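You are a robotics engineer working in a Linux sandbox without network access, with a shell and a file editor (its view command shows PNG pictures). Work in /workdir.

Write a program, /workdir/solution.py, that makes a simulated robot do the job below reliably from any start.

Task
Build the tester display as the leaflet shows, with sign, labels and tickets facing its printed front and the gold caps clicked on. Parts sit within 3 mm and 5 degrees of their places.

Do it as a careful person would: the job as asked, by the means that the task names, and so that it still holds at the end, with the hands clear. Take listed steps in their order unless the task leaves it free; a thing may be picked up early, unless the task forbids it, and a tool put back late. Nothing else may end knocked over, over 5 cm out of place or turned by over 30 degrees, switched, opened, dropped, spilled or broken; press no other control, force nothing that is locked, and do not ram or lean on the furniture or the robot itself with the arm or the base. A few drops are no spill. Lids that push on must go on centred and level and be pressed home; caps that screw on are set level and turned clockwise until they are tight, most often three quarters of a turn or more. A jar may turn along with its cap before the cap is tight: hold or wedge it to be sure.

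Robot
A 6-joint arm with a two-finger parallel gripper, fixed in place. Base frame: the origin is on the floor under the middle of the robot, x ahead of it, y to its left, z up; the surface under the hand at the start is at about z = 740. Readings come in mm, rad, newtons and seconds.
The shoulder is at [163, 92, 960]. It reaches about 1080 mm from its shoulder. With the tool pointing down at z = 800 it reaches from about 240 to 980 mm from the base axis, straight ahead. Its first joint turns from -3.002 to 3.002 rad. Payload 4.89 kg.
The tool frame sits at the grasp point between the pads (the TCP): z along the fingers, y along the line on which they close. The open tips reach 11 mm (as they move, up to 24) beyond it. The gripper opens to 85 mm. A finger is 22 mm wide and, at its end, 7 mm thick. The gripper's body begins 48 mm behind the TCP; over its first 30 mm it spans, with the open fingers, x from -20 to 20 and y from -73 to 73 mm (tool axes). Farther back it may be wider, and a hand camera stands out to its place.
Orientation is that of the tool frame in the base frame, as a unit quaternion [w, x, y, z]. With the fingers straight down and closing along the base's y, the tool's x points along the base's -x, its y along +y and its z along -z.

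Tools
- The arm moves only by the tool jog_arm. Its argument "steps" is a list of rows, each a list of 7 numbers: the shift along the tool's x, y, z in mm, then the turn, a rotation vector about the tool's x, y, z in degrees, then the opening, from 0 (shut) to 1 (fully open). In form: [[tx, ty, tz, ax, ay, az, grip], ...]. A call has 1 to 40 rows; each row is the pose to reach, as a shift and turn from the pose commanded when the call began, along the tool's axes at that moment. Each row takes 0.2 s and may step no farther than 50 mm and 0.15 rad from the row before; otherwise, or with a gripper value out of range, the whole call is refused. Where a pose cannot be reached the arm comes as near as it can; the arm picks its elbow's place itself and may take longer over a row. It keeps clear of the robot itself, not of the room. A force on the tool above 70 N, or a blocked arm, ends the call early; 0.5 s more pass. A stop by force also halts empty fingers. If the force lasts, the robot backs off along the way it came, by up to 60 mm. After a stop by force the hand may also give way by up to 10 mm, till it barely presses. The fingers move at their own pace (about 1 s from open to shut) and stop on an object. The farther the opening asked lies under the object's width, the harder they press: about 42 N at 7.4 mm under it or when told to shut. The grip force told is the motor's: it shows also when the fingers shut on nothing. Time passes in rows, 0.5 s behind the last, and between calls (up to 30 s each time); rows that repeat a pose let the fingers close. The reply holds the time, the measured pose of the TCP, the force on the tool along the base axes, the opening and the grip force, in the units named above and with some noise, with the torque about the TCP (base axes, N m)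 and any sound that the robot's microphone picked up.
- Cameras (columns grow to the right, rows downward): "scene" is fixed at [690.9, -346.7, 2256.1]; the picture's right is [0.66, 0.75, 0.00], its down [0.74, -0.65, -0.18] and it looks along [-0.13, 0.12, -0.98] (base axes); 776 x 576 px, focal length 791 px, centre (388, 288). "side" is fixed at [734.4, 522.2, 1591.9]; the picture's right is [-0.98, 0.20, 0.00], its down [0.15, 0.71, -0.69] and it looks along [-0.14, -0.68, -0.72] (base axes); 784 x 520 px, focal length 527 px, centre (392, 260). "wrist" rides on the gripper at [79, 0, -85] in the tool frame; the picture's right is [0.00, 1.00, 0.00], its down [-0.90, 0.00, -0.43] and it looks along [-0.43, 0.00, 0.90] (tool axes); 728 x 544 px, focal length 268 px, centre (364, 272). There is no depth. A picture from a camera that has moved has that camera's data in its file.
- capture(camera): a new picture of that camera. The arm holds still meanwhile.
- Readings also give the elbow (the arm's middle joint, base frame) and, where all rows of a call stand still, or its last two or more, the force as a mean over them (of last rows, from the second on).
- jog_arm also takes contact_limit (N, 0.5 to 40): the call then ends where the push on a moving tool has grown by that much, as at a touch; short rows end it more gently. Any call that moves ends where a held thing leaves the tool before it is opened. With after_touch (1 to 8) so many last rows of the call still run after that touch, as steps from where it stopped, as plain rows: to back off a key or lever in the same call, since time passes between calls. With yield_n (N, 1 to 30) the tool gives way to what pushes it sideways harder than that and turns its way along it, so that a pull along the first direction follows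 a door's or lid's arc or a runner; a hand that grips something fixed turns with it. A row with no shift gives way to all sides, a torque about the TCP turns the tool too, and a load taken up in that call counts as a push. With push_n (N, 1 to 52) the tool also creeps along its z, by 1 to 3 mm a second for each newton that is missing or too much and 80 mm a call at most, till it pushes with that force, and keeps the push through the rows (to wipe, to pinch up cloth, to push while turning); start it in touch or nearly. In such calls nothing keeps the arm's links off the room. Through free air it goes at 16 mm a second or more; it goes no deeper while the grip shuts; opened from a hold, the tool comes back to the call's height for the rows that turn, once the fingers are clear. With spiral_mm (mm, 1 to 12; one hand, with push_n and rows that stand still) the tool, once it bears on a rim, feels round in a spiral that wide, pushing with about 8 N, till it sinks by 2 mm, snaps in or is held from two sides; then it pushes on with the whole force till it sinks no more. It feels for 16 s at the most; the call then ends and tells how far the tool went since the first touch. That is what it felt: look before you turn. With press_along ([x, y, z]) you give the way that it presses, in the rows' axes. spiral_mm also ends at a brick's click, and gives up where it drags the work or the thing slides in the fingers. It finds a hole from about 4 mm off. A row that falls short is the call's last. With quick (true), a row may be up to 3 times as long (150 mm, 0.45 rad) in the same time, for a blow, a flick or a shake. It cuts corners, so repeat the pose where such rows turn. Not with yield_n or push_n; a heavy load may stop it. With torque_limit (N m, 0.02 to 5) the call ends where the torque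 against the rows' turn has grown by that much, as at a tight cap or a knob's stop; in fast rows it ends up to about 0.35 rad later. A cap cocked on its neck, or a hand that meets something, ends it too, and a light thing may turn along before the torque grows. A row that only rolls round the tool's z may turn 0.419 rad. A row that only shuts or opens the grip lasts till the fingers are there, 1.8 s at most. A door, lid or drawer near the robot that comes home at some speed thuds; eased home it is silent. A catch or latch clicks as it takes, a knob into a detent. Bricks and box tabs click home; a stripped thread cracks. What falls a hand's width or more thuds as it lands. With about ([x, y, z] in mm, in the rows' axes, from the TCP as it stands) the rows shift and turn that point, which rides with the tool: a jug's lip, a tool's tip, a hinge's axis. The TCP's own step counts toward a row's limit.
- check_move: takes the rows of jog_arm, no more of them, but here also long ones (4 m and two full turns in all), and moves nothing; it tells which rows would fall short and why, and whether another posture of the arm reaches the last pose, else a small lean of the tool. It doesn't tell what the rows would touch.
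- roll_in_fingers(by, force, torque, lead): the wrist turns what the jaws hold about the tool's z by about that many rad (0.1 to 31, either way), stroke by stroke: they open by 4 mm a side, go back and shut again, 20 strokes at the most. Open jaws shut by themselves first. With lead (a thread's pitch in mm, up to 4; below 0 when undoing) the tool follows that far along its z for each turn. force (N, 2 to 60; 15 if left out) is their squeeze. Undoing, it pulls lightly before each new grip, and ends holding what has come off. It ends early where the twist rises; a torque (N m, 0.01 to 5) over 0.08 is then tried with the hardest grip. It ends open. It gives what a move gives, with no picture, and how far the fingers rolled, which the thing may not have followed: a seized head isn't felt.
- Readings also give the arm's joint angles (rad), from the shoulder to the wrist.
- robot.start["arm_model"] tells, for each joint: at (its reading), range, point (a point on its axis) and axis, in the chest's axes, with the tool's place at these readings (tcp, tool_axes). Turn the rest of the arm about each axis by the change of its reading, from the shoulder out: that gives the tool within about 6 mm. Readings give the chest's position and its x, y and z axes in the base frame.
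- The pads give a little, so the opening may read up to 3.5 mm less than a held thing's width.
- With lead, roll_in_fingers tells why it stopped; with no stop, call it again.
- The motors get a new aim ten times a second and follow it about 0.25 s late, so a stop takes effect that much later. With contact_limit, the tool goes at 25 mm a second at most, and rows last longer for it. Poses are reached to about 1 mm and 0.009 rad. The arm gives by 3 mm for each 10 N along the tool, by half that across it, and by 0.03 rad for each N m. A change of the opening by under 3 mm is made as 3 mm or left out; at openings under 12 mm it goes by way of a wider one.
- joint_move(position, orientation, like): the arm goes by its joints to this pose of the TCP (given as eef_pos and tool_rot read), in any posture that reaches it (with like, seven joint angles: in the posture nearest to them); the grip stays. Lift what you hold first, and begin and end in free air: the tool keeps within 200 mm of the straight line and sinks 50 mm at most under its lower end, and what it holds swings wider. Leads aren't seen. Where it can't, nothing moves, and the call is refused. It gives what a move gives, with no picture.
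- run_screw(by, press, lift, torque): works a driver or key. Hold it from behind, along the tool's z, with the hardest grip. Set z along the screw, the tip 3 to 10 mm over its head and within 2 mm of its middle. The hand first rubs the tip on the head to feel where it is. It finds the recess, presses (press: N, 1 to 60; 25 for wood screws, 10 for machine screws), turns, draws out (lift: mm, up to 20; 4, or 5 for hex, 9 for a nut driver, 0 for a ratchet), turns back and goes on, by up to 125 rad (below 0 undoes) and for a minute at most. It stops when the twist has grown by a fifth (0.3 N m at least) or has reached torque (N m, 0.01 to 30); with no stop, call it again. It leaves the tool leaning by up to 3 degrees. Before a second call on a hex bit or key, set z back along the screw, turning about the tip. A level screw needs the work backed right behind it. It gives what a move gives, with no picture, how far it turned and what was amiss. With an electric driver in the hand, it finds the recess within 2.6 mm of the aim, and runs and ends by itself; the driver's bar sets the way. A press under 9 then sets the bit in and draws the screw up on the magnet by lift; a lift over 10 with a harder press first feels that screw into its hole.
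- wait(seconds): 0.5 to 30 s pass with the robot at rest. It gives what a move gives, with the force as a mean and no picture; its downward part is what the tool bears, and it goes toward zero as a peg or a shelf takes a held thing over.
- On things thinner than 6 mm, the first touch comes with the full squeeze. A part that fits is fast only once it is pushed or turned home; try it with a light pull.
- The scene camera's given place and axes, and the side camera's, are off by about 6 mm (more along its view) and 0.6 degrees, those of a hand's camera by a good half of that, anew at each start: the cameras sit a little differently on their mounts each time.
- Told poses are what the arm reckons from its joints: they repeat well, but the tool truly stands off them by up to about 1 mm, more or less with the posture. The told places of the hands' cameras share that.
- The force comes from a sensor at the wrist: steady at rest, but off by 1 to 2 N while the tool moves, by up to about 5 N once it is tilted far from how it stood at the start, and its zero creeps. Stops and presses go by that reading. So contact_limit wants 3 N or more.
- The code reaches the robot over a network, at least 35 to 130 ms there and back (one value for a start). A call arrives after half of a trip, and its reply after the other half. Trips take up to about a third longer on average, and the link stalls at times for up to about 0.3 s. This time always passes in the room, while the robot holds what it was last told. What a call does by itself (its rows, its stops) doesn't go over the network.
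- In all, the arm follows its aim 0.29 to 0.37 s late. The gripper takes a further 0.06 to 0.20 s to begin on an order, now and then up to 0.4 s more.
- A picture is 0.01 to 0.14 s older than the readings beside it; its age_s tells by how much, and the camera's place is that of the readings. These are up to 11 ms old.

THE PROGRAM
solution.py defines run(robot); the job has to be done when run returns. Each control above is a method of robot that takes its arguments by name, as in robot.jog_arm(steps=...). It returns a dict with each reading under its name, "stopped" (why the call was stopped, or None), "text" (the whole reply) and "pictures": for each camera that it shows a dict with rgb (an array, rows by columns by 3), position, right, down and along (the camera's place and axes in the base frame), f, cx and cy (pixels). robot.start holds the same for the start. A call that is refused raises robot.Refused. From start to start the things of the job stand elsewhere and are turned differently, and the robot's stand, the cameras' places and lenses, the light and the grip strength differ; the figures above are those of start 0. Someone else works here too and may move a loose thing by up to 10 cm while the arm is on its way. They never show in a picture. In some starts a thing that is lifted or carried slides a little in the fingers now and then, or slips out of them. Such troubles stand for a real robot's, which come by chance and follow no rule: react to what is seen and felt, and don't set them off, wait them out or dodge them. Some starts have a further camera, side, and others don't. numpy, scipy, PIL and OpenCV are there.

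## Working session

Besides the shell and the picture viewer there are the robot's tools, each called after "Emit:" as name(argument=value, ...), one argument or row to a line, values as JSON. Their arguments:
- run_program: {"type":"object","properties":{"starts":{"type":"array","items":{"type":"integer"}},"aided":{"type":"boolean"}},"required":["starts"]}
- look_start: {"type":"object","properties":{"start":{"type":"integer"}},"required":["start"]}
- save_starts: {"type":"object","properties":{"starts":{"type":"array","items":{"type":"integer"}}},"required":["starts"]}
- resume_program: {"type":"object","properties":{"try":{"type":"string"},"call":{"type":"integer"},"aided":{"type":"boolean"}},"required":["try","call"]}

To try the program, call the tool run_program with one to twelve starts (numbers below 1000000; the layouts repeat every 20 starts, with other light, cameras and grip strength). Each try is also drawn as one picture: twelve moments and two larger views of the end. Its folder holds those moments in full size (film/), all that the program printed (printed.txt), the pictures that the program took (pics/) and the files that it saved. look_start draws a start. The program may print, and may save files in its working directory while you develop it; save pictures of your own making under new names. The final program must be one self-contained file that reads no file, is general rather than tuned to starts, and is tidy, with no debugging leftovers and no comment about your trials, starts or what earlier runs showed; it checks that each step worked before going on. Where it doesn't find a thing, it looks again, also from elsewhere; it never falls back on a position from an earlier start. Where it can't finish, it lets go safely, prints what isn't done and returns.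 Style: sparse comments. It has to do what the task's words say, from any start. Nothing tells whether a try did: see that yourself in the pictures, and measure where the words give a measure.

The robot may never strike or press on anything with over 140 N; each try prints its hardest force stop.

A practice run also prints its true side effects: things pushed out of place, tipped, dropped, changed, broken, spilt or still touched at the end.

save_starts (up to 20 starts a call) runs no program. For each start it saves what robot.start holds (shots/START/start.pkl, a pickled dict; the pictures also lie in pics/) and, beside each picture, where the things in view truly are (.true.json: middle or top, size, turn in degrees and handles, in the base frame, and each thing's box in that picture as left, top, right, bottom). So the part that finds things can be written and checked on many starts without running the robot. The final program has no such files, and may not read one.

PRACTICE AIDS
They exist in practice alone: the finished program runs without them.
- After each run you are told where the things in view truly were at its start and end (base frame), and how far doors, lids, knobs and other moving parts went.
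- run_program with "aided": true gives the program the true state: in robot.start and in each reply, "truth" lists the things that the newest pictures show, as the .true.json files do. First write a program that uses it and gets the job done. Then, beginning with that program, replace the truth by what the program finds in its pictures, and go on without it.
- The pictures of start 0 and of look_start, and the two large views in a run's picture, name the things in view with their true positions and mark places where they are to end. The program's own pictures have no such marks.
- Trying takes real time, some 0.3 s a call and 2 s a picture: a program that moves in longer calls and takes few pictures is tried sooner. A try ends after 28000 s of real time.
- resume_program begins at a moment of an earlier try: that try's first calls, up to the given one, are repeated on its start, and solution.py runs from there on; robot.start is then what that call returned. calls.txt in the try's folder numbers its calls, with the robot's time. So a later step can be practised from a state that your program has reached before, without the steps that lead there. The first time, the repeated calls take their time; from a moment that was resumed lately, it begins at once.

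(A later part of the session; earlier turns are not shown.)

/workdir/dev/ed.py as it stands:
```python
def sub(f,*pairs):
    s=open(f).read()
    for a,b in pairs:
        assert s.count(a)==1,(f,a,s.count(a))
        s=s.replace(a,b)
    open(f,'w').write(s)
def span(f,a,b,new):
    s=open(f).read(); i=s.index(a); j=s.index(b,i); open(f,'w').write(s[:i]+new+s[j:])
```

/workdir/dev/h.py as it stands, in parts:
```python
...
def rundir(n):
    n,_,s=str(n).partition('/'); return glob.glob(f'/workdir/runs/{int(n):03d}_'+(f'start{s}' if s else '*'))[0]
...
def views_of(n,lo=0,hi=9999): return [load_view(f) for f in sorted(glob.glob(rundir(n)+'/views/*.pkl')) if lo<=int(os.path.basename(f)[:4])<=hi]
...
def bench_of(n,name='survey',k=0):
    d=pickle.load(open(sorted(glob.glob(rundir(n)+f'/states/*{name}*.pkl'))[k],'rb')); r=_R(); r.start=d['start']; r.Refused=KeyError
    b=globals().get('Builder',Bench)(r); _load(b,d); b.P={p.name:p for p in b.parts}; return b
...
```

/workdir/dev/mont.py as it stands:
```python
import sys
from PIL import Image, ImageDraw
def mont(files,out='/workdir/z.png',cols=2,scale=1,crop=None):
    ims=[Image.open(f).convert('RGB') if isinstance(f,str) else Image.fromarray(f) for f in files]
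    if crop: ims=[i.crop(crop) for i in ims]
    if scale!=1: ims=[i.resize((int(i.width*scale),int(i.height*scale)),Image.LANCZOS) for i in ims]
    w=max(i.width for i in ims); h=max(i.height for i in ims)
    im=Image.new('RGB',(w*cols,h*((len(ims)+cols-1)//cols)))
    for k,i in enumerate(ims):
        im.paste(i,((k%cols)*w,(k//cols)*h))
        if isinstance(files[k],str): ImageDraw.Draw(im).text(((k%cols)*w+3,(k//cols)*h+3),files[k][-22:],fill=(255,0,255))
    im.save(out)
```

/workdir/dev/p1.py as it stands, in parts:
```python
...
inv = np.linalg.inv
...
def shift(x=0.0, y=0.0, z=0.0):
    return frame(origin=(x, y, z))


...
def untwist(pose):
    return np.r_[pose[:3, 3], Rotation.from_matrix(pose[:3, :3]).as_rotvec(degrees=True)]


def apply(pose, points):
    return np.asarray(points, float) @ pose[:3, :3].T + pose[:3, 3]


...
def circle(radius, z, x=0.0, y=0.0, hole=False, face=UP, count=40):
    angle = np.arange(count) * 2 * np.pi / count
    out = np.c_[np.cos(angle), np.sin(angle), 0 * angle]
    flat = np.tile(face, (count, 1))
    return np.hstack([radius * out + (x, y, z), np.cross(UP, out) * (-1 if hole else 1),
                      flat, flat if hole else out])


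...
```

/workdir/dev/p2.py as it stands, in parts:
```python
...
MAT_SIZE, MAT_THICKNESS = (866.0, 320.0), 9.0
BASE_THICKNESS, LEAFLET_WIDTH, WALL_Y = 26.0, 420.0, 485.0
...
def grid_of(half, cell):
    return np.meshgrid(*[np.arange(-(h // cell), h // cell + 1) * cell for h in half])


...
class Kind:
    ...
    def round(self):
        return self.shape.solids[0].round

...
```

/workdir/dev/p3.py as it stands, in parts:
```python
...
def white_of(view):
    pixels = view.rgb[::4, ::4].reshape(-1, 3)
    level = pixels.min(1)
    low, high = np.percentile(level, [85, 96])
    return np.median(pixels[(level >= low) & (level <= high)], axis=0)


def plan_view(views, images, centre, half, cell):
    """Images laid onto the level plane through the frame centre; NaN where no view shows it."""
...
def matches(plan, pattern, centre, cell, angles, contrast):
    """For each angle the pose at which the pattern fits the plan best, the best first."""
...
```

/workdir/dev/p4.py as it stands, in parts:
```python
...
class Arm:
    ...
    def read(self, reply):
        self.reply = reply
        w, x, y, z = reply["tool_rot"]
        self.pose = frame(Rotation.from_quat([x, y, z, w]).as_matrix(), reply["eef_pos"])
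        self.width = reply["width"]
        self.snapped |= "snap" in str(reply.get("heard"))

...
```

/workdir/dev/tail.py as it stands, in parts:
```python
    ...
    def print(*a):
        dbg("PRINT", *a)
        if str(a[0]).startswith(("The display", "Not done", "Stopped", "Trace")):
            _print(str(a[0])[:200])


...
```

```bash
cd /workdir; export OMP_NUM_THREADS=1 OPENBLAS_NUM_THREADS=1; cat dev/p4.py; ls runs/022_start200/states | tr '\n' ' ' | cut -c1-1500; grep -n "leaflet" runs/022_start200/dbg.txt | head
```

```text
# ---------------------------------------------------------------- the arm

FULL_OPENING = 85.0
# The elbow's stretch (1 is straight), the first and the last joint's angles, and balls round the wrist.
Posture = collections.namedtuple("Posture", "stretch swing roll balls")


def tip_reach(opening):
    """How far the finger tips stand beyond the TCP."""
    return 24.3 - 0.94 * (57.15 - np.sqrt(57.15 ** 2 - (opening / 2 - 4.9) ** 2))


def finger_solids(opening):
    inner, tip = opening / 2, tip_reach(opening)
    solids = [Solid((-20, -42, -100), (20, 42, -48))]
    for s in (-1, 1):
        solids += [Solid((-11, s * inner, tip - 38), (11, s * (inner + 7), tip)),
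                   Solid((-8, s * inner, tip - 42), (8, s * (inner + 13), tip - 6)),
                   Solid((-14, s * inner, -45), (14, s * (inner + 30), tip - 41)),
                   Solid((-20, s * inner / 2, -60), (20, s * (inner + 8), -36)),
                   Solid((-14, s * 30, -84), (14, s * (62 + opening / 8), tip - 62))]
    return solids


@functools.lru_cache(None)
def hand_points(opening):
    solids = finger_solids(opening) + [Solid((-55, -15, -120), (-32, 15, -83)),
                                       Solid((35, -15, -125), (97, 15, -83))]
    return np.vstack([s.surface(7) for s in solids] + [drum(38, -200, -100).surface(12)])


def yaw_and_swing(tool):
    """A tool's turn about the vertical, and its lean as a rotation vector after that turn."""
    down = tool[:3, :3] @ pointing_down()[:3, :3].T
    _, _, z, w = Rotation.from_matrix(down).as_quat()
    yaw = np.degrees(2 * np.arctan2(z, w))
    return yaw, untwist(turn(z=-yaw) @ frame(down))[3:]


def between(a, b, step, angle_step, spins=0):
    """Tool poses from a to b that start and end gently, with so many full turns added to the yaw."""
    (yaw, swing), (last_yaw, last_swing) = yaw_and_swing(a), yaw_and_swing(b)
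    turning, leaning, way = wrap(last_yaw - yaw) + 360 * spins, last_swing - swing, b[:3, 3] - a[:3, 3]
    count = int(np.ceil(1.6 * max(norm(way) / step, (abs(turning) + norm(leaning)) / angle_step) + 1e-3))
    return [standing(a[:3, 3] + t * way, yaw + t * turning) @ turn(*swing + t * leaning) @ pointing_down()
            for t in (1 - np.cos(np.pi * np.arange(1, count + 1) / count)) / 2]


def way_out(tool):
    """Upward, but not against either finger."""
    return unit(UP - tool[:3, 1] * tool[2, 1])


class Arm:
    """Moves the tool, keeps track of the commanded pose, and knows what the arm reaches."""

    def __init__(self, robot):
        self.robot, self.snapped, self.barred = robot, False, []
        self.read(robot.start)
        self.aim, self.opening = self.pose, FULL_OPENING
        model = robot.start["arm_model"]
        point, axis, tcp = np.array(model["point"]), np.array(model["axis"]), np.array(model["tcp"])
        self.shoulder = point[0] + robot.start["chest position"]
        self.upper = norm(np.cross(point[3] - point[1], axis[1]))
        self.fore = norm(np.cross(point[4] - point[3], axis[1]))
        self.length = (tcp - point[5]) @ axis[6]
        self.wrist = abs((tcp - point[4]) @ axis[5])
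        self.offset = (tcp - self.length * axis[6] - point[0]) @ axis[1]
        self.roll_limit = np.degrees(model["range"][6][1]) - 10

    def read(self, reply):
        self.reply = reply
        w, x, y, z = reply["tool_rot"]
        self.pose = frame(Rotation.from_quat([x, y, z, w]).as_matrix(), reply["eef_pos"])
        self.width = reply["width"]
        self.snapped |= "snap" in str(reply.get("heard"))

    def posture(self, pose):
        along = pose[:3, 2]
        centre = pose[:3, 3] - self.length * along
        out = centre - self.shoulder
        swing = np.arctan2(out[1], out[0]) - np.arcsin(min(1, self.offset / norm(out[:2])))
        side = np.array([-np.sin(swing), np.cos(swing), 0])
        back = unit(np.cross(side, along))
        roll = np.degrees(np.arctan2(np.cross(back, pose[:3, 0]) @ along, back @ pose[:3, 0]))
        joint = centre + self.wrist * back
        span = joint - self.offset * side - self.shoulder
        cosine = (norm(span) ** 2 + self.fore ** 2 - self.upper ** 2) / (2 * norm(span) * self.fore)
        elbow = turn(*side * np.degrees(np.arccos(min(1, cosine))))[:3, :3] @ -unit(span)
        end = joint - self.offset * side
        balls = [centre - 20 * along, centre + 50 * back, joint + 20 * back, (joint + end) / 2, end,
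                 end - 20 * side, end + 70 * elbow, end + 140 * elbow]
        return Posture(norm(span) / (self.upper + self.fore), np.degrees(swing), roll, np.array(balls))

    def reaches(self, pose, slack=0.0):
        stretch, swing, roll, balls = self.posture(pose)
        return (0.24 - slack < stretch < 0.992 + slack / 3 and abs(roll) < self.roll_limit + 400 * slack
                and swing > -103 - 200 * slack and all(slack or norm(balls[2] - ball) > 50 for ball in self.barred))

    def sweep(self, a, b, step=44.0, angle_step=7.5):
        """Poses from a to b, turning the way that the last joint allows."""
        short = between(a, b, step, angle_step)
        rolls = np.array([self.posture(pose).roll for pose in [a] + short])
        spins = int(np.round((np.unwrap(rolls, period=360)[-1] - rolls[-1]) / 360))
        return between(a, b, step, angle_step, spins) if spins else short

    def jog(self, poses, **options):
        """One call. Returns why it stopped, or None."""
        start = self.aim
        rows = [[*map(float, untwist(inv(start) @ pose)), self.opening / FULL_OPENING] for pose in poses]
        try:
            self.read(self.robot.jog_arm(steps=rows, **options))
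        except self.robot.Refused as refusal:
            raise Trouble(f"a move was refused ({refusal})") from refusal
        stopped = self.reply["stopped"]
        way = unit(poses[-1][:3, 3] - start[:3, 3])
        if stopped and "row's line" in stopped and np.allclose(start[:3, :3], poses[-1][:3, :3]):
            self.aim = shift(*way * (way @ (self.pose[:3, 3] - start[:3, 3]))) @ start
        elif stopped:
            self.aim = self.pose
        else:
            self.aim = poses[-1]
        dbg("  jog", len(rows), options, untwist(inv(self.aim) @ self.pose), self.reply["force"], self.width, self.reply["grip_force"], stopped and stopped[:90], self.reply.get("heard", ""), level=2)  #dbg
        return stopped

    def follow(self, poses):
        """Goes through poses in free air."""
        while poses:
            count = 1
            while count < min(len(poses), 40) and norm(untwist(inv(self.aim) @ poses[count])[3:]) < 170:
                count += 1
            stopped = self.jog(poses[:count])
            if stopped:
                raise Trouble(f"a move stopped ({stopped})")
            short = untwist(inv(self.aim) @ self.pose)
            if norm(short[:3]) > 12 or norm(short[3:]) > 6:
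                self.aim = self.pose
                self.barred.append(self.posture(poses[-1]).balls[2])
                raise NoWay("a move fell short")
            poses = poses[count:]
        error = untwist(inv(self.aim) @ self.pose)
        self.aim = self.aim @ twist(error * np.where(np.abs(error) > (1, 1, 1, 0.5, 0.5, 0.5), 1, 0.25))

    def glide(self, pose, step=25.0):
        self.follow(self.sweep(self.aim, pose, step))

    def settle(self, pose, tolerance=0.45):
        """Goes to a pose close by and trims what the joints' friction leaves."""
        self.glide(pose)
        for _ in range(3):
            error = (pose[:3, 3] - self.pose[:3, 3]) * (1, 1, 0)
            if norm(error) < tolerance:
                break
            self.jog([shift(*0.7 * error) @ self.aim])

    def advance(self, way, limit, step=5.0):
        """Shifts by way until the force has grown by limit. Tells whether it did."""
        count = int(np.clip(np.ceil(norm(way) / step), 1, 40))
        stopped = self.jog([shift(*way * (i + 1) / count) @ self.aim for i in range(count)],
                           contact_limit=limit)
        if stopped and "force" not in stopped:
            raise Trouble(f"a move stopped ({stopped})")
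        return bool(stopped)

    def press(self, force, way=np.zeros(3)):
        """Pushes down with a force while it shifts by way, and comes up again."""
        self.jog([shift(*way * i / 12) @ self.aim for i in range(1, 13)], push_n=force,
                 press_along=[float(-c) for c in self.aim[2, :3]])
        self.jog(between(self.aim, raised(self.aim, 20 + 0.6 * force), 15, 5))
        self.aim = self.pose

    def grip(self, opening):
        self.opening = float(np.clip(opening, 0, FULL_OPENING))
        self.jog([self.aim])

    def holds(self):
        self.jog([self.aim] * 4)
        return self.width > 1.2 and self.reply["grip_force"] > 2.5


0031_before_left_post.pkl 0047_inspected_left_post.pkl 0054_before_left_post.pkl 0056_before_right_post.pkl 0071_inspected_right_post.pkl 0086_before_right_post.pkl 0094_before_sign.pkl 0106_inspected_sign.pkl 0118_before_sign.pkl 0125_before_left_cap.pkl 0135_inspected_left_cap.pkl 0146_before_left_cap.pkl 0148_before_right_cap.pkl 0163_inspected_right_cap.pkl 0174_before_right_cap.pkl 0176_before_left_support.pkl 0187_inspected_left_support.pkl 0197_before_left_support.pkl 0199_before_right_support.pkl 0211_inspected_right_support.pkl 0218_before_right_support.pkl 0220_before_shelf.pkl 0230_inspected_shelf.pkl 0240_before_shelf.pkl 0242_before_pink_tester.pkl 0254_inspected_pink_tester.pkl 0261_before_pink_tester.pkl 0263_before_teal_tester.pkl 0273_inspected_teal_tester.pkl 0283_before_teal_tester.pkl 0285_before_orange_tester.pkl 0295_inspected_orange_tester.pkl 0305_before_orange_tester.pkl 0307_before_purple_tester.pkl 0322_inspected_purple_tester.pkl 0332_before_purple_tester.pkl 0334_before_green_pot.pkl 0348_inspected_green_pot.pkl 0356_before_green_pot.pkl 0364_before_green_pot.pkl 0376_inspected_green_pot.pkl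 0383_before_green_pot.pkl 0391_before_blue_pot.pkl 0422_searched_steel_cup.pkl 0433_searched_steel_cup.pkl 0434_before_blue_pot.pkl 0459_before_blue_pot.pkl 0483_before_blue_pot.pkl 0509_before_blue_pot.pkl 0532_before_blue_pot.pkl 
27:1 #20 t=36 c=6 leaflet 0.42 [-457.61  201.97   -9.     -0.     -0.     -1.  ]
```

View /workdir/runs/022_start200/film.png

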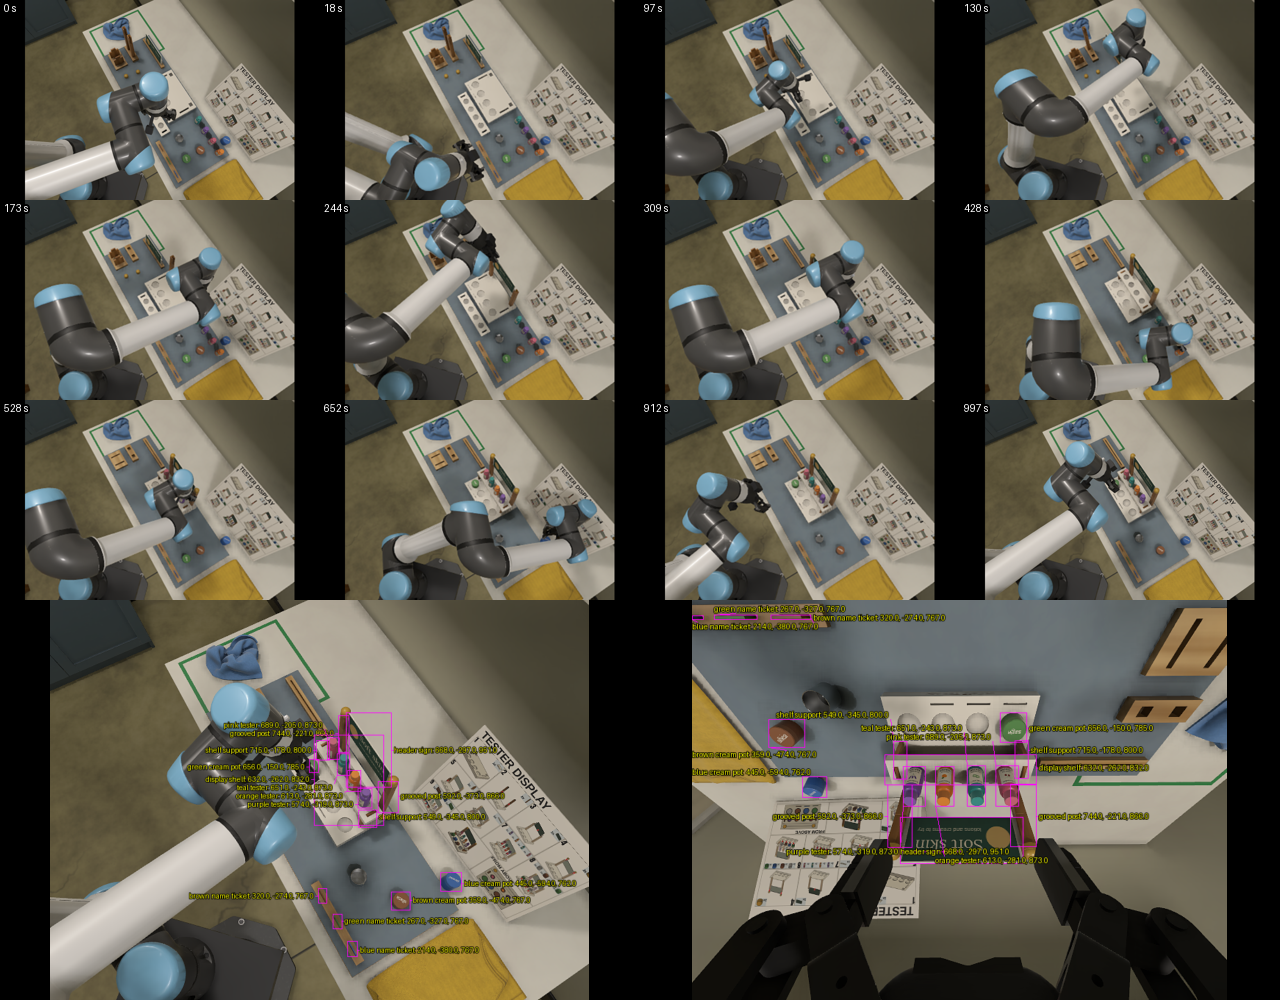

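```bash
cd /workdir; grep -H " leaflet " runs/02[0-2]*/dbg.txt | awk '{$2="";$3="";$4="";print}' | cut -c1-120 | head -40; grep -n "def " dev/p3.py; sed -n '/^def find_leaflet/,/^def [a-z_]*(/p' dev/p3.py; cat dev/leaf_t.py
```

```text
runs/020_start107/dbg.txt:1    leaflet 0.53 [363.04 231.66 -9. 0. 0. -1. ]
runs/020_start110/dbg.txt:1    leaflet 0.54 [261.74 263.66 -9. -0. -0. 3. ]
runs/020_start112/dbg.txt:1    leaflet 0.58 [303.18 254.18 -9. 0. -0. -12. ]
runs/020_start113/dbg.txt:1    leaflet 0.61 [191.97 286.65 -9. 0. -0. -1. ]
runs/020_start115/dbg.txt:1    leaflet 0.64 [284.03 290.96 -9. -0. -0. 1. ]
runs/020_start119/dbg.txt:1    leaflet 0.50 [134.72 220.06 -9. 0. -0. -9. ]
runs/021_start120/dbg.txt:1    leaflet 0.43 [313.49 252.92 -9. -0. 0. 2. ]
runs/021_start124/dbg.txt:1    leaflet 0.55 [248. 298. -9. -0. -0. -0.]
runs/021_start128/dbg.txt:1    leaflet 0.49 [284.47 215.01 -9. 0. 0. -3. ]
runs/021_start129/dbg.txt:1    leaflet 0.57 [315.15 266.44 -9. 0. -0. -5. ]
runs/021_start131/dbg.txt:1    leaflet 0.56 [322.07 254.48 -9. 0. -0. -7. ]
runs/021_start136/dbg.txt:1    leaflet 0.47 [365.06 232.36 -9. -0. 0. 1. ]
runs/021_start137/dbg.txt:1    leaflet 0.55 [180.73 234.5 -9. -0. -0. -11. ]
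runs/021_start138/dbg.txt:1    leaflet 0.58 [226.98 265.69 -9. 0. 0. 5. ]
runs/022_start200/dbg.txt:1    leaflet 0.42 [-457.61 201.97 -9. -0. -0. -1. ]
runs/022_start201/dbg.txt:1    leaflet 0.51 [240.68 246.81 -9. -0. 0. 5. ]
runs/022_start202/dbg.txt:1    leaflet 0.52 [176.61 220.66 -9. 0. 0. -3. ]
runs/022_start203/dbg.txt:1    leaflet 0.42 [-447.36 201.56 -9. 0. 0. -2. ]
runs/022_start204/dbg.txt:1    leaflet 0.63 [240. 302. -9. 0. -0. -0.]
runs/022_start205/dbg.txt:1    leaflet 0.56 [229.14 253.71 -9. 0. 0. -9. ]
runs/022_start206/dbg.txt:1    leaflet 0.52 [196.95 237.43 -9. -0. 0. 1. ]
runs/022_start207/dbg.txt:1    leaflet 0.51 [347.04 231.93 -9. -0. -0. -1. ]
runs/022_start208/dbg.txt:1    leaflet 0.41 [-457.61 201.97 -9. 0. 0. -1. ]
runs/022_start209/dbg.txt:1    leaflet 0.48 [326.75 261.41 -9. 0. 0. -5. ]
runs/022_start210/dbg.txt:1    leaflet 0.55 [257.74 263.45 -9. -0. 0. 3. ]
runs/022_start211/dbg.txt:1    leaflet 0.56 [325.56 250.03 -9. -0. -0. -7. ]
6:    def __init__(self, picture):
14:    def project(self, points, camera=None):
19:    def shows(self, points, blockers=(), border=4):
27:    def covered(self, pixels, solids, distance=1500.0):
35:    def sample(self, pixels, image=None):
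42:    def colours(self, points):
50:    def __init__(self, view, shape, pose, reach, blockers=(), floor=-np.inf):
75:    def jacobian(self, pose, axes):
81:    def nearest(self, reach):
88:def vote(shape, pose, views, span, axes, **hidden):
110:def fit(shape, pose, views, span, loose, axes=None, **hidden):
141:def coloured(rgb, colour):
151:def white_of(view):
158:def plan_view(views, images, centre, half, cell):
170:def matches(plan, pattern, centre, cell, angles, contrast):
188:def find_mat(views, around):
202:def find_leaflet(views, mat):
217:def find_plate(shape, views, mat, foot, enough, blockers=()):
231:def colour_peaks(kind, colour, views, mat):
254:def colour_share(part, pose, views, blockers=()):
265:def evidence(view, colour, alike):
277:def edge_field(view):
285:def blobs(shape, views, images, mat, hiding, floors, near):
312:    def __init__(self, part, views, alike, things, around, floor):
334:    def colours(self, turns, places, count=150):
343:    def outline(self, turns, places):
355:    def whole(self, turns, places):
358:    def climb(self, score, poses, sizes, tipping, tries=10):
373:    def likely_poses(self, twins, tipping, count=120):
396:def marks(part, pose, views, blockers=()):
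426:def label_turn(pose, views, blockers=()):
454:def lettering_turn(part, pose, view):
472:    def rows(angle):
485:def calibrate(views, poses, base):
495:    def unpack(x):
498:    def misses(x):
def find_leaflet(views, mat):
    """The middle of the leaflet's foot, by its print, or None."""
    cell, centre = 4.0, mat @ shift(0, MAT_SIZE[1] / 2 + 130, -MAT_THICKNESS)
    greys = [view.rgb.max(2) + 5 for view in views]
    inks = [np.clip(0.85 - grey / cv2.morphologyEx(grey, cv2.MORPH_CLOSE, np.ones((7, 7))), 0, 0.3)
            for grey in greys]
    plan = np.sqrt(np.nan_to_num(plan_view(views, inks, centre, (900, 120), cell)))
    plan = np.pad(plan, ((50, 50), (0, 0)))
    x, y = grid_of((LEAFLET_WIDTH / 2 + 50, 70), cell)
    pattern = np.float32(np.abs(x) < LEAFLET_WIDTH / 2) * ((np.abs(y) < 5) + 0.5 * (y > 35))
    score, pose = matches(plan, pattern, centre, cell, range(-20, 21), 0.05)[0]
    dbg("leaflet", score, untwist(inv(mat) @ pose))  #dbg
    return pose if score > 0.35 else None


def find_plate(shape, views, mat, foot, enough, blockers=()):
exec(open('dev/h.py').read())
ims=[]
for r in ['17/%d'%s for s in (9,10,11,13,14,15,16,17,18,21,22,28)]+['18/0','18/7','15/3','15/4','14/12','14/6']:
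    st=sorted(glob.glob(rundir(r)+'/states/*before_left_post*')); n=int(os.path.basename(st[0])[:4])
    b=bench_of(r,'before_left_post'); vs=views_of(r,0,n)
    for v in vs: v.camera=v.told@b.error
    p=find_leaflet(vs[:9],b.mat)
    v=max(vs[4:7],key=lambda v:apply(inv(b.mat),v.camera[:3,3])[0]); a=u8(v).copy()
    if p is not None:
        q=v.project(apply(p@turn(x=-28),[(-210,0,0),(210,0,0),(210,0,520),(-210,0,520)])); cv2.polylines(a,[q.astype(np.int32)],True,(255,0,0),2)
    ims.append(cv2.resize(a,(320,240)))
ims+=[ims[0]*0]*2
cv2.imwrite('/tmp/a.png',np.vstack([np.hstack(ims[i:i+5]) for i in range(0,len(ims),5)])[...,::-1])
```

```bash
cd /workdir; export OMP_NUM_THREADS=1 OPENBLAS_NUM_THREADS=1; sed -n 1,45p dev/p3.py; sed -n 141,201p dev/p3.py; cat > dev/leaf2.py <<'E'
exec(open('dev/h.py').read())
ims=[]
for r in ['22/200','22/203','22/208','22/209','21/120','22/204']:
    st=sorted(glob.glob(rundir(r)+'/states/*before_left_post*')); n=int(os.path.basename(st[0])[:4])
    b=bench_of(r,'before_left_post'); vs=views_of(r,0,20)
    for v in vs: v.camera=v.told@b.error
    cell, centre = 4.0, b.mat @ shift(0, MAT_SIZE[1] / 2 + 130, -MAT_THICKNESS)
    greys = [view.rgb.max(2) + 5 for view in vs]
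    inks = [np.clip(0.85 - grey / cv2.morphologyEx(grey, cv2.MORPH_CLOSE, np.ones((7, 7))), 0, 0.3) for grey in greys]
    plan = np.sqrt(np.nan_to_num(plan_view(vs, inks, centre, (900, 120), cell)))
    col=np.nan_to_num(np.dstack([plan_view(vs,[v.rgb[...,c] for v in vs],centre,(900,120),cell) for c in range(3)]))
    ims+=[col[::-1],np.dstack([plan*600]*3)[::-1]]
cv2.imwrite('/tmp/a.png',cv2.resize(np.clip(np.vstack(ims),0,255).astype(np.uint8)[...,::-1],None,fx=1.6,fy=1.6))
E
python3 dev/leaf2.py
```

```text
# ---------------------------------------------------------------- seeing

class View:
    """A picture with its camera. For the hand camera also the tool's pose and the hand's outline."""

    def __init__(self, picture):
        self.rgb = np.asarray(picture["rgb"], np.float32)
        axes = np.array([picture["right"], picture["down"], picture["along"]], float).T
        self.told = frame(Rotation.from_matrix(axes).as_matrix(), picture["position"])
        self.camera, self.tool, self.blockers = self.told, None, []
        self.focal = picture["f"]
        self.centre = np.array([picture["cx"], picture["cy"]]) - 0.5

    def project(self, points, camera=None):
        camera = self.camera if camera is None else camera
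        local = (points - camera[:3, 3]) @ camera[:3, :3]
        return local[..., :2] / np.maximum(local[..., 2:], 1e-3) * self.focal + self.centre

    def shows(self, points, blockers=(), border=4):
        pixels = self.project(points)
        size = np.array(self.rgb.shape[1::-1])
        seen = ((pixels > border) & (pixels < size - border)).all(1)
        for solid in (*self.blockers, *blockers):
            seen &= ~solid.hides(self.camera[:3, 3], points)
        return seen

    def covered(self, pixels, solids, distance=1500.0):
        """Which pixels look at one of the solids, within a distance."""
        rays = unit(np.c_[(pixels - self.centre) / self.focal, np.ones(len(pixels))])
        ends, hit = apply(self.camera, distance * rays), np.zeros(len(pixels), bool)
        for solid in solids:
            hit |= solid.hides(self.camera[:3, 3], ends)
        return hit

    def sample(self, pixels, image=None):
        image = self.rgb if image is None else image
        flat = np.clip(pixels, -9, 9999).astype(np.float32).reshape(len(pixels), -1, 2)
        values = cv2.remap(image, flat[..., 0], flat[..., 1], cv2.INTER_LINEAR,
                           borderMode=cv2.BORDER_REPLICATE)
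        return values.reshape(pixels.shape[:-1] + image.shape[2:])

    def colours(self, points):
        return self.sample(self.project(points))


def coloured(rgb, colour):
    """How well white-balanced pixels match a colour, from 0 to 1."""
    hue, tolerance, low, high = COLOURS[colour]
    hsv = cv2.cvtColor(np.float32(rgb).reshape(len(rgb), -1, 3), cv2.COLOR_RGB2HSV).reshape(rgb.shape)
    match = np.clip((tolerance - np.abs(wrap(hsv[..., 0] - hue))) / 4 + 0.5, 0, 1)
    match *= np.clip(np.minimum(hsv[..., 1] - low, high + 0.02 - hsv[..., 1]) / 0.06 + 0.5, 0, 1)
    darkest, brightest = BRIGHTNESS.get(colour, (25, 999))
    return np.float32(match * (hsv[..., 2] > darkest) * (hsv[..., 2] < brightest))


def white_of(view):
    pixels = view.rgb[::4, ::4].reshape(-1, 3)
    level = pixels.min(1)
    low, high = np.percentile(level, [85, 96])
    return np.median(pixels[(level >= low) & (level <= high)], axis=0)


def plan_view(views, images, centre, half, cell):
    """Images laid onto the level plane through the frame centre; NaN where no view shows it."""
    x, y = grid_of(half, cell)
    points = apply(centre, np.stack([x, y, 0 * x], -1))
    total, count = np.zeros(x.shape), np.zeros(x.shape)
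    for view, image in zip(views, images):
        seen = view.shows(points.reshape(-1, 3)).reshape(x.shape)
        total += seen * view.sample(view.project(points), image)
        count += seen
    return np.float32(np.where(count > 0, total / np.maximum(count, 1), np.nan))


def matches(plan, pattern, centre, cell, angles, contrast):
    """For each angle the pose at which the pattern fits the plan best, the best first."""
    found = []
    middle = (np.array(plan.shape[::-1]) - 1) / 2
    pattern = np.float32((pattern - pattern.mean()) / pattern.std() / pattern.size)
    rows, columns = pattern.shape
    for angle in angles:
        turning = cv2.getRotationMatrix2D(tuple(middle), float(angle), 1)
        turned = cv2.warpAffine(plan, turning, plan.shape[::-1], borderMode=cv2.BORDER_REPLICATE)
        mean, square = (cv2.blur(a, (columns, rows), anchor=(0, 0))[:1 - rows, :1 - columns]
                        for a in (turned, turned ** 2))
        score = cv2.matchTemplate(turned, pattern, cv2.TM_CCORR)
        _, best, _, corner = cv2.minMaxLoc(score / np.sqrt(np.abs(square - mean ** 2) + contrast ** 2))
        offset = (corner + (np.array([columns, rows]) - 1) / 2 - middle) * cell
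        found.append((best, centre @ turn(z=angle) @ shift(*offset)))
    return sorted(found, key=lambda match: -match[0])


def find_mat(views, around):
    cell, centre = 8.0, shift(*around[:2], TABLE_Z + MAT_THICKNESS)
    masks = []
    for view in views:
        rgb = cv2.GaussianBlur(view.rgb * (235 / white_of(view)), (0, 0), 1.2)
        masks.append(coloured(rgb, "mat") * (np.abs(rgb[..., 2] - 140) < 60))
    plan = np.nan_to_num(plan_view(views, masks, centre, (1150, 1150), cell))
    x, y = grid_of(np.array(MAT_SIZE) / 2 + 50, cell)
    pattern = np.float32((np.abs(x) < MAT_SIZE[0] / 2) & (np.abs(y) < MAT_SIZE[1] / 2))
    score, pose = matches(plan, pattern, centre, cell, range(0, 180, 3), 0.3)[0]
    dbg("mat", score, untwist(pose))  #dbg
    return pose if score > 0.25 else None
```

View /tmp/a.png

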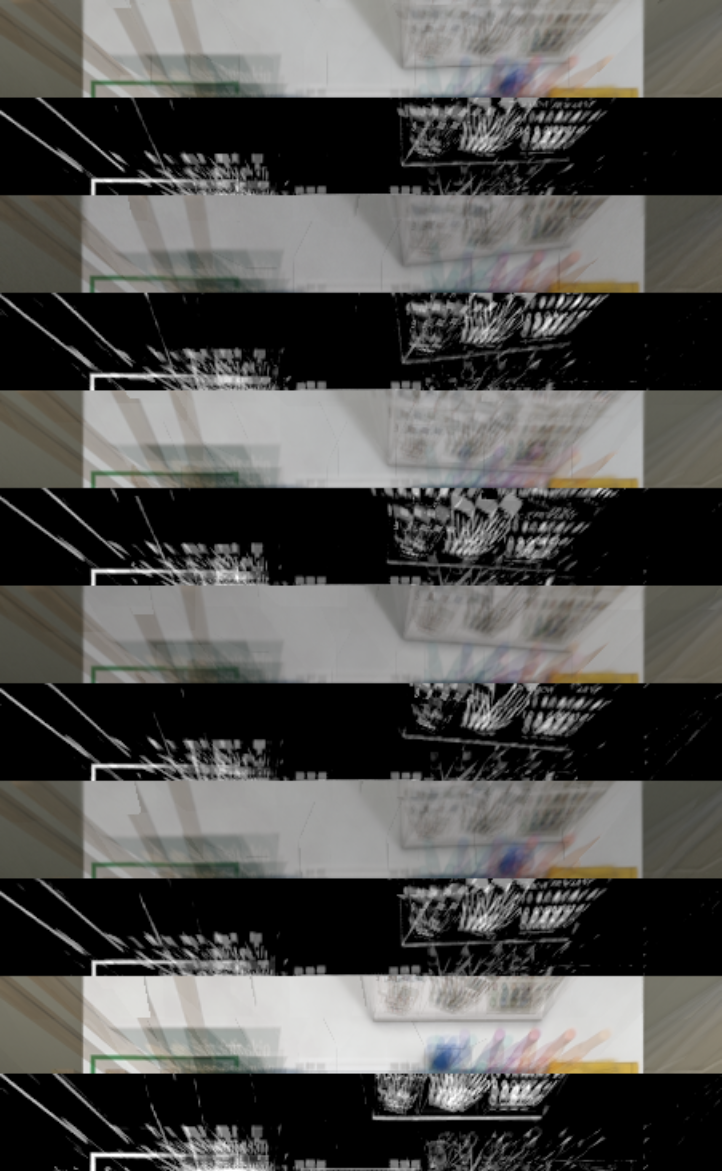

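```bash
cd /workdir; export OMP_NUM_THREADS=1 OPENBLAS_NUM_THREADS=1; cat > dev/leaf2.py <<'E'
exec(open('dev/h.py').read())
ims=[]
R=['22/%d'%s for s in range(200,212)]+['21/%d'%s for s in (120,124,128,129,131,136,137,138)]+['20/%d'%s for s in (107,110,112,113,115,119)]+['17/14']
for r in R:
    st=sorted(glob.glob(rundir(r)+'/states/*before_left_post*')); n=int(os.path.basename(st[0])[:4])
    b=bench_of(r,'before_left_post'); vs=views_of(r,0,n)[:9]
    for v in vs: v.camera=v.told@b.error
    cell, centre = 4.0, b.mat @ shift(0, MAT_SIZE[1] / 2 + 130, -MAT_THICKNESS)
    inks=[]
    for v in vs:
        grey=v.rgb.max(2)+5
        tinted=cv2.dilate(np.float32(np.ptp(cv2.blur(v.rgb,(3,3)),axis=2)>0.25*grey),np.ones((3,3)))
        inks.append((1-tinted)*np.clip(0.85 - grey / cv2.morphologyEx(grey, cv2.MORPH_CLOSE, np.ones((7, 7))), 0, 0.3))
    plan0 = np.sqrt(np.nan_to_num(plan_view(vs, inks, centre, (900, 120), cell)))
    plan = np.pad(plan0, ((50, 50), (0, 0)))
    x, y = grid_of((LEAFLET_WIDTH / 2 + 50, 70), cell)
    pattern = np.float32(np.abs(x) < LEAFLET_WIDTH / 2) * ((np.abs(y) < 5) + 0.5 * (y > 35))
    score, pose = matches(plan, pattern, centre, cell, range(-20, 21), 0.05)[0]
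    p2=plan.copy(); p2[:,210:]=0
    s2,q=matches(p2, pattern, centre, cell, range(-20, 21), 0.05)[0]
    print(r,round(score,2),untwist(inv(b.mat)@pose)[[0,1,5]].round(),'left half',round(s2,2))
    im=np.dstack([plan0*600]*3).copy()
    e=apply(inv(centre)@pose,[(-210,0,0),(210,0,0)])[:,:2]/4+(225,30)
    for k in e: cv2.circle(im,tuple(k.astype(int).tolist()),2,(255,0,0),-1)
    ims.append(im[::-1])
ims+=[ims[0]*0]*(-len(ims)%2)
cv2.imwrite('/tmp/a.png',np.clip(np.vstack([np.hstack(ims[i:i+2]) for i in range(0,len(ims),2)]),0,255).astype(np.uint8)[...,::-1])
E
python3 dev/leaf2.py
```

```text
22/200 0.39 [313. 247.   1.] left half 0.31
22/201 0.48 [241. 247.   5.] left half 0.4
22/202 0.48 [177. 221.  -3.] left half 0.34
22/203 0.37 [341. 261.   6.] left half 0.31
22/204 0.61 [244. 302.  -0.] left half 0.43
22/205 0.55 [225. 254.  -9.] left half 0.37
22/206 0.49 [197. 237.   1.] left half 0.37
22/207 0.49 [347. 232.  -1.] left half 0.33
22/208 0.37 [280. 215.  -3.] left half 0.29
22/209 0.47 [315. 262.  -5.] left half 0.25
22/210 0.53 [258. 263.   3.] left half 0.41
22/211 0.54 [326. 250.  -7.] left half 0.4
21/120 0.43 [313. 253.   2.] left half 0.27
21/124 0.51 [248. 298.  -0.] left half 0.4
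21/128 0.46 [276. 215.  -3.] left half 0.36
21/129 0.56 [311. 267.  -5.] left half 0.33
21/131 0.55 [322. 254.  -7.] left half 0.4
21/136 0.44 [357. 232.   1.] left half 0.39
21/137 0.52 [181. 234. -11.] left half 0.44
21/138 0.54 [227. 266.   5.] left half 0.36
20/107 0.49 [363. 232.  -1.] left half 0.43
20/110 0.52 [262. 264.   3.] left half 0.37
20/112 0.56 [303. 254. -12.] left half 0.38
20/113 0.6 [192. 287.  -1.] left half 0.35
20/115 0.63 [284. 291.   1.] left half 0.43
20/119 0.44 [136. 222.  -8.] left half 0.42
17/14 0.45 [326. 180.   1.] left half 0.35
```

View /tmp/a.png

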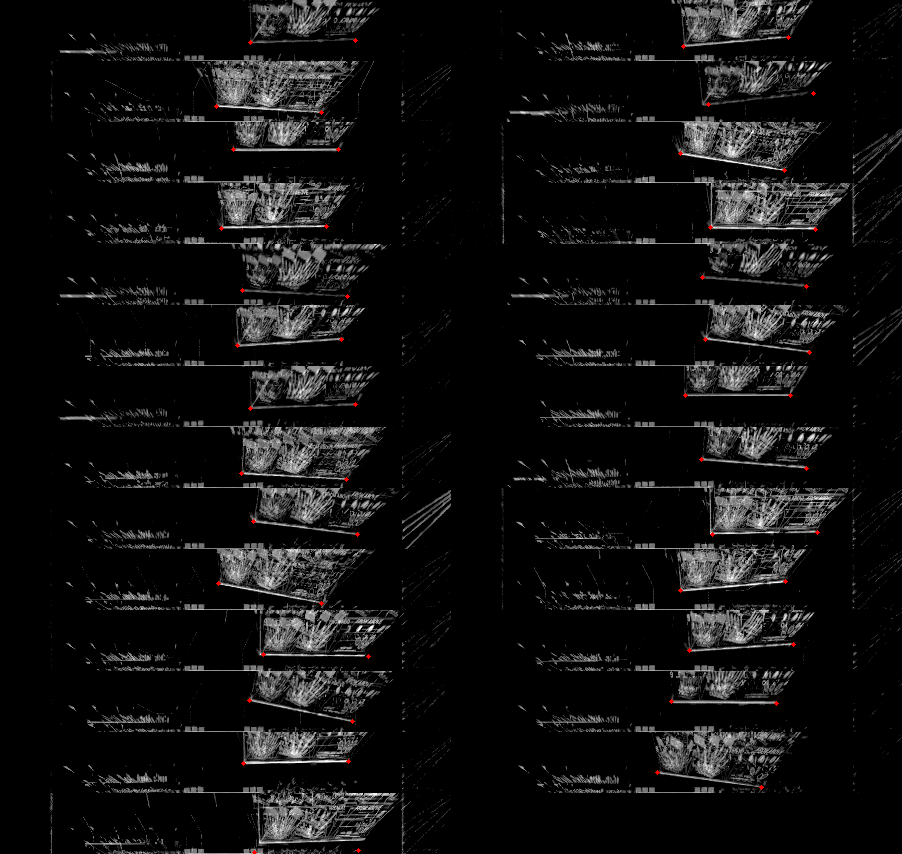

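```bash
cd /workdir; export OMP_NUM_THREADS=1 OPENBLAS_NUM_THREADS=1; python3 - <<'E'
exec(open('/workdir/dev/ed.py').read())
sub('dev/leaf2.py',("""        tinted=cv2.dilate(np.float32(np.ptp(cv2.blur(v.rgb,(3,3)),axis=2)>0.25*grey),np.ones((3,3)))
        inks.append((1-tinted)*""","""        ground=cv2.blur(v.rgb,(9,9))
        paper=(np.ptp(ground,axis=2)<0.12*ground.max(2))&(cv2.erode(ground.min(2),np.ones((5,5)))>0.42*white_of(v).mean())
        inks.append(paper*"""))
E
python3 dev/leaf2.py
```

```text
22/200 0.41 [313. 247.   1.] left half 0.3
22/201 0.52 [241. 247.   5.] left half 0.32
22/202 0.53 [177. 221.  -3.] left half 0.25
22/203 0.4 [341. 261.   6.] left half 0.31
22/204 0.65 [244. 302.  -0.] left half 0.32
22/205 0.59 [229. 254.  -9.] left half 0.33
22/206 0.55 [205. 238.   1.] left half 0.33
22/207 0.54 [347. 232.  -1.] left half 0.25
22/208 0.39 [276. 215.  -3.] left half 0.29
22/209 0.49 [315. 262.  -5.] left half 0.28
22/210 0.57 [258. 264.   4.] left half 0.44
22/211 0.58 [326. 250.  -7.] left half 0.39
21/120 0.45 [313. 253.   2.] left half 0.31
21/124 0.55 [248. 298.  -0.] left half 0.38
21/128 0.5 [276. 215.  -3.] left half 0.35
21/129 0.59 [311. 267.  -5.] left half 0.33
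21/131 0.58 [322. 254.  -7.] left half 0.29
21/136 0.5 [365. 236.   1.] left half 0.3
21/137 0.55 [181. 234. -11.] left half 0.35
21/138 0.59 [227. 266.   5.] left half 0.32
20/107 0.53 [363. 232.  -1.] left half 0.38
20/110 0.55 [262. 264.   4.] left half 0.38
20/112 0.59 [303. 254. -12.] left half 0.44
20/113 0.63 [192. 287.  -1.] left half 0.4
20/115 0.66 [284. 291.   1.] left half 0.36
20/119 0.48 [137. 221.  -7.] left half 0.33
17/14 0.5 [343. 218.   2.] left half 0.25
```

View /tmp/a.png

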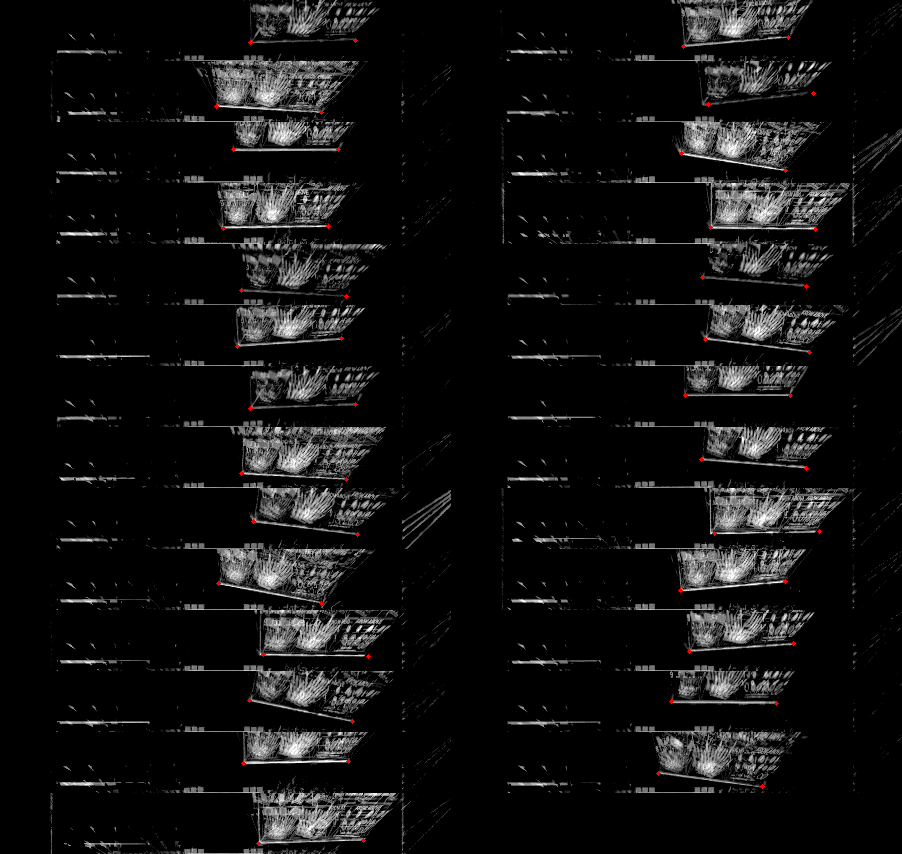

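```bash
cd /workdir; export OMP_NUM_THREADS=1 OPENBLAS_NUM_THREADS=1; python3 - <<'E'
exec(open('/workdir/dev/ed.py').read())
sub('dev/leaf2.py',("""        paper=(np.ptp(ground,axis=2)<0.12*ground.max(2))&(""","""        paper=(cv2.dilate(np.ptp(v.rgb,axis=2),np.ones((3,3)))<0.15*ground.max(2))&("""),("range(-20, 21), 0.05)[0]\n    p2","range(-20, 21), 0.1)[0]\n    p2"),("range(-20, 21), 0.05)[0]\n    print","range(-20, 21), 0.1)[0]\n    print"))
E
python3 dev/leaf2.py
```

```text
22/200 0.22 [313. 247.   1.] left half 0.06
22/201 0.35 [241. 247.   5.] left half 0.08
22/202 0.37 [177. 221.  -3.] left half 0.09
22/203 0.21 [350. 264.   7.] left half 0.07
22/204 0.46 [244. 302.  -0.] left half 0.07
22/205 0.42 [225. 254.  -9.] left half 0.11
22/206 0.37 [197. 237.   1.] left half 0.09
22/207 0.37 [347. 232.  -1.] left half 0.09
22/208 0.21 [276. 215.  -3.] left half 0.07
22/209 0.28 [315. 262.  -5.] left half 0.07
22/210 0.38 [258. 263.   3.] left half 0.07
22/211 0.39 [326. 250.  -7.] left half 0.11
21/120 0.26 [313. 253.   2.] left half 0.07
21/124 0.36 [248. 298.  -0.] left half 0.08
21/128 0.35 [276. 215.  -3.] left half 0.08
21/129 0.38 [311. 267.  -5.] left half 0.08
21/131 0.38 [322. 254.  -7.] left half 0.07
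21/136 0.35 [344. 234.   0.] left half 0.11
21/137 0.39 [181. 234. -11.] left half 0.09
21/138 0.42 [227. 266.   5.] left half 0.07
20/107 0.36 [347. 232.  -1.] left half 0.1
20/110 0.37 [262. 264.   3.] left half 0.09
20/112 0.38 [303. 254. -12.] left half 0.08
20/113 0.42 [192. 287.  -1.] left half 0.1
20/115 0.49 [284. 291.   1.] left half 0.09
20/119 0.31 [136. 222.  -8.] left half 0.09
17/14 0.32 [343. 222.   2.] left half 0.1
```

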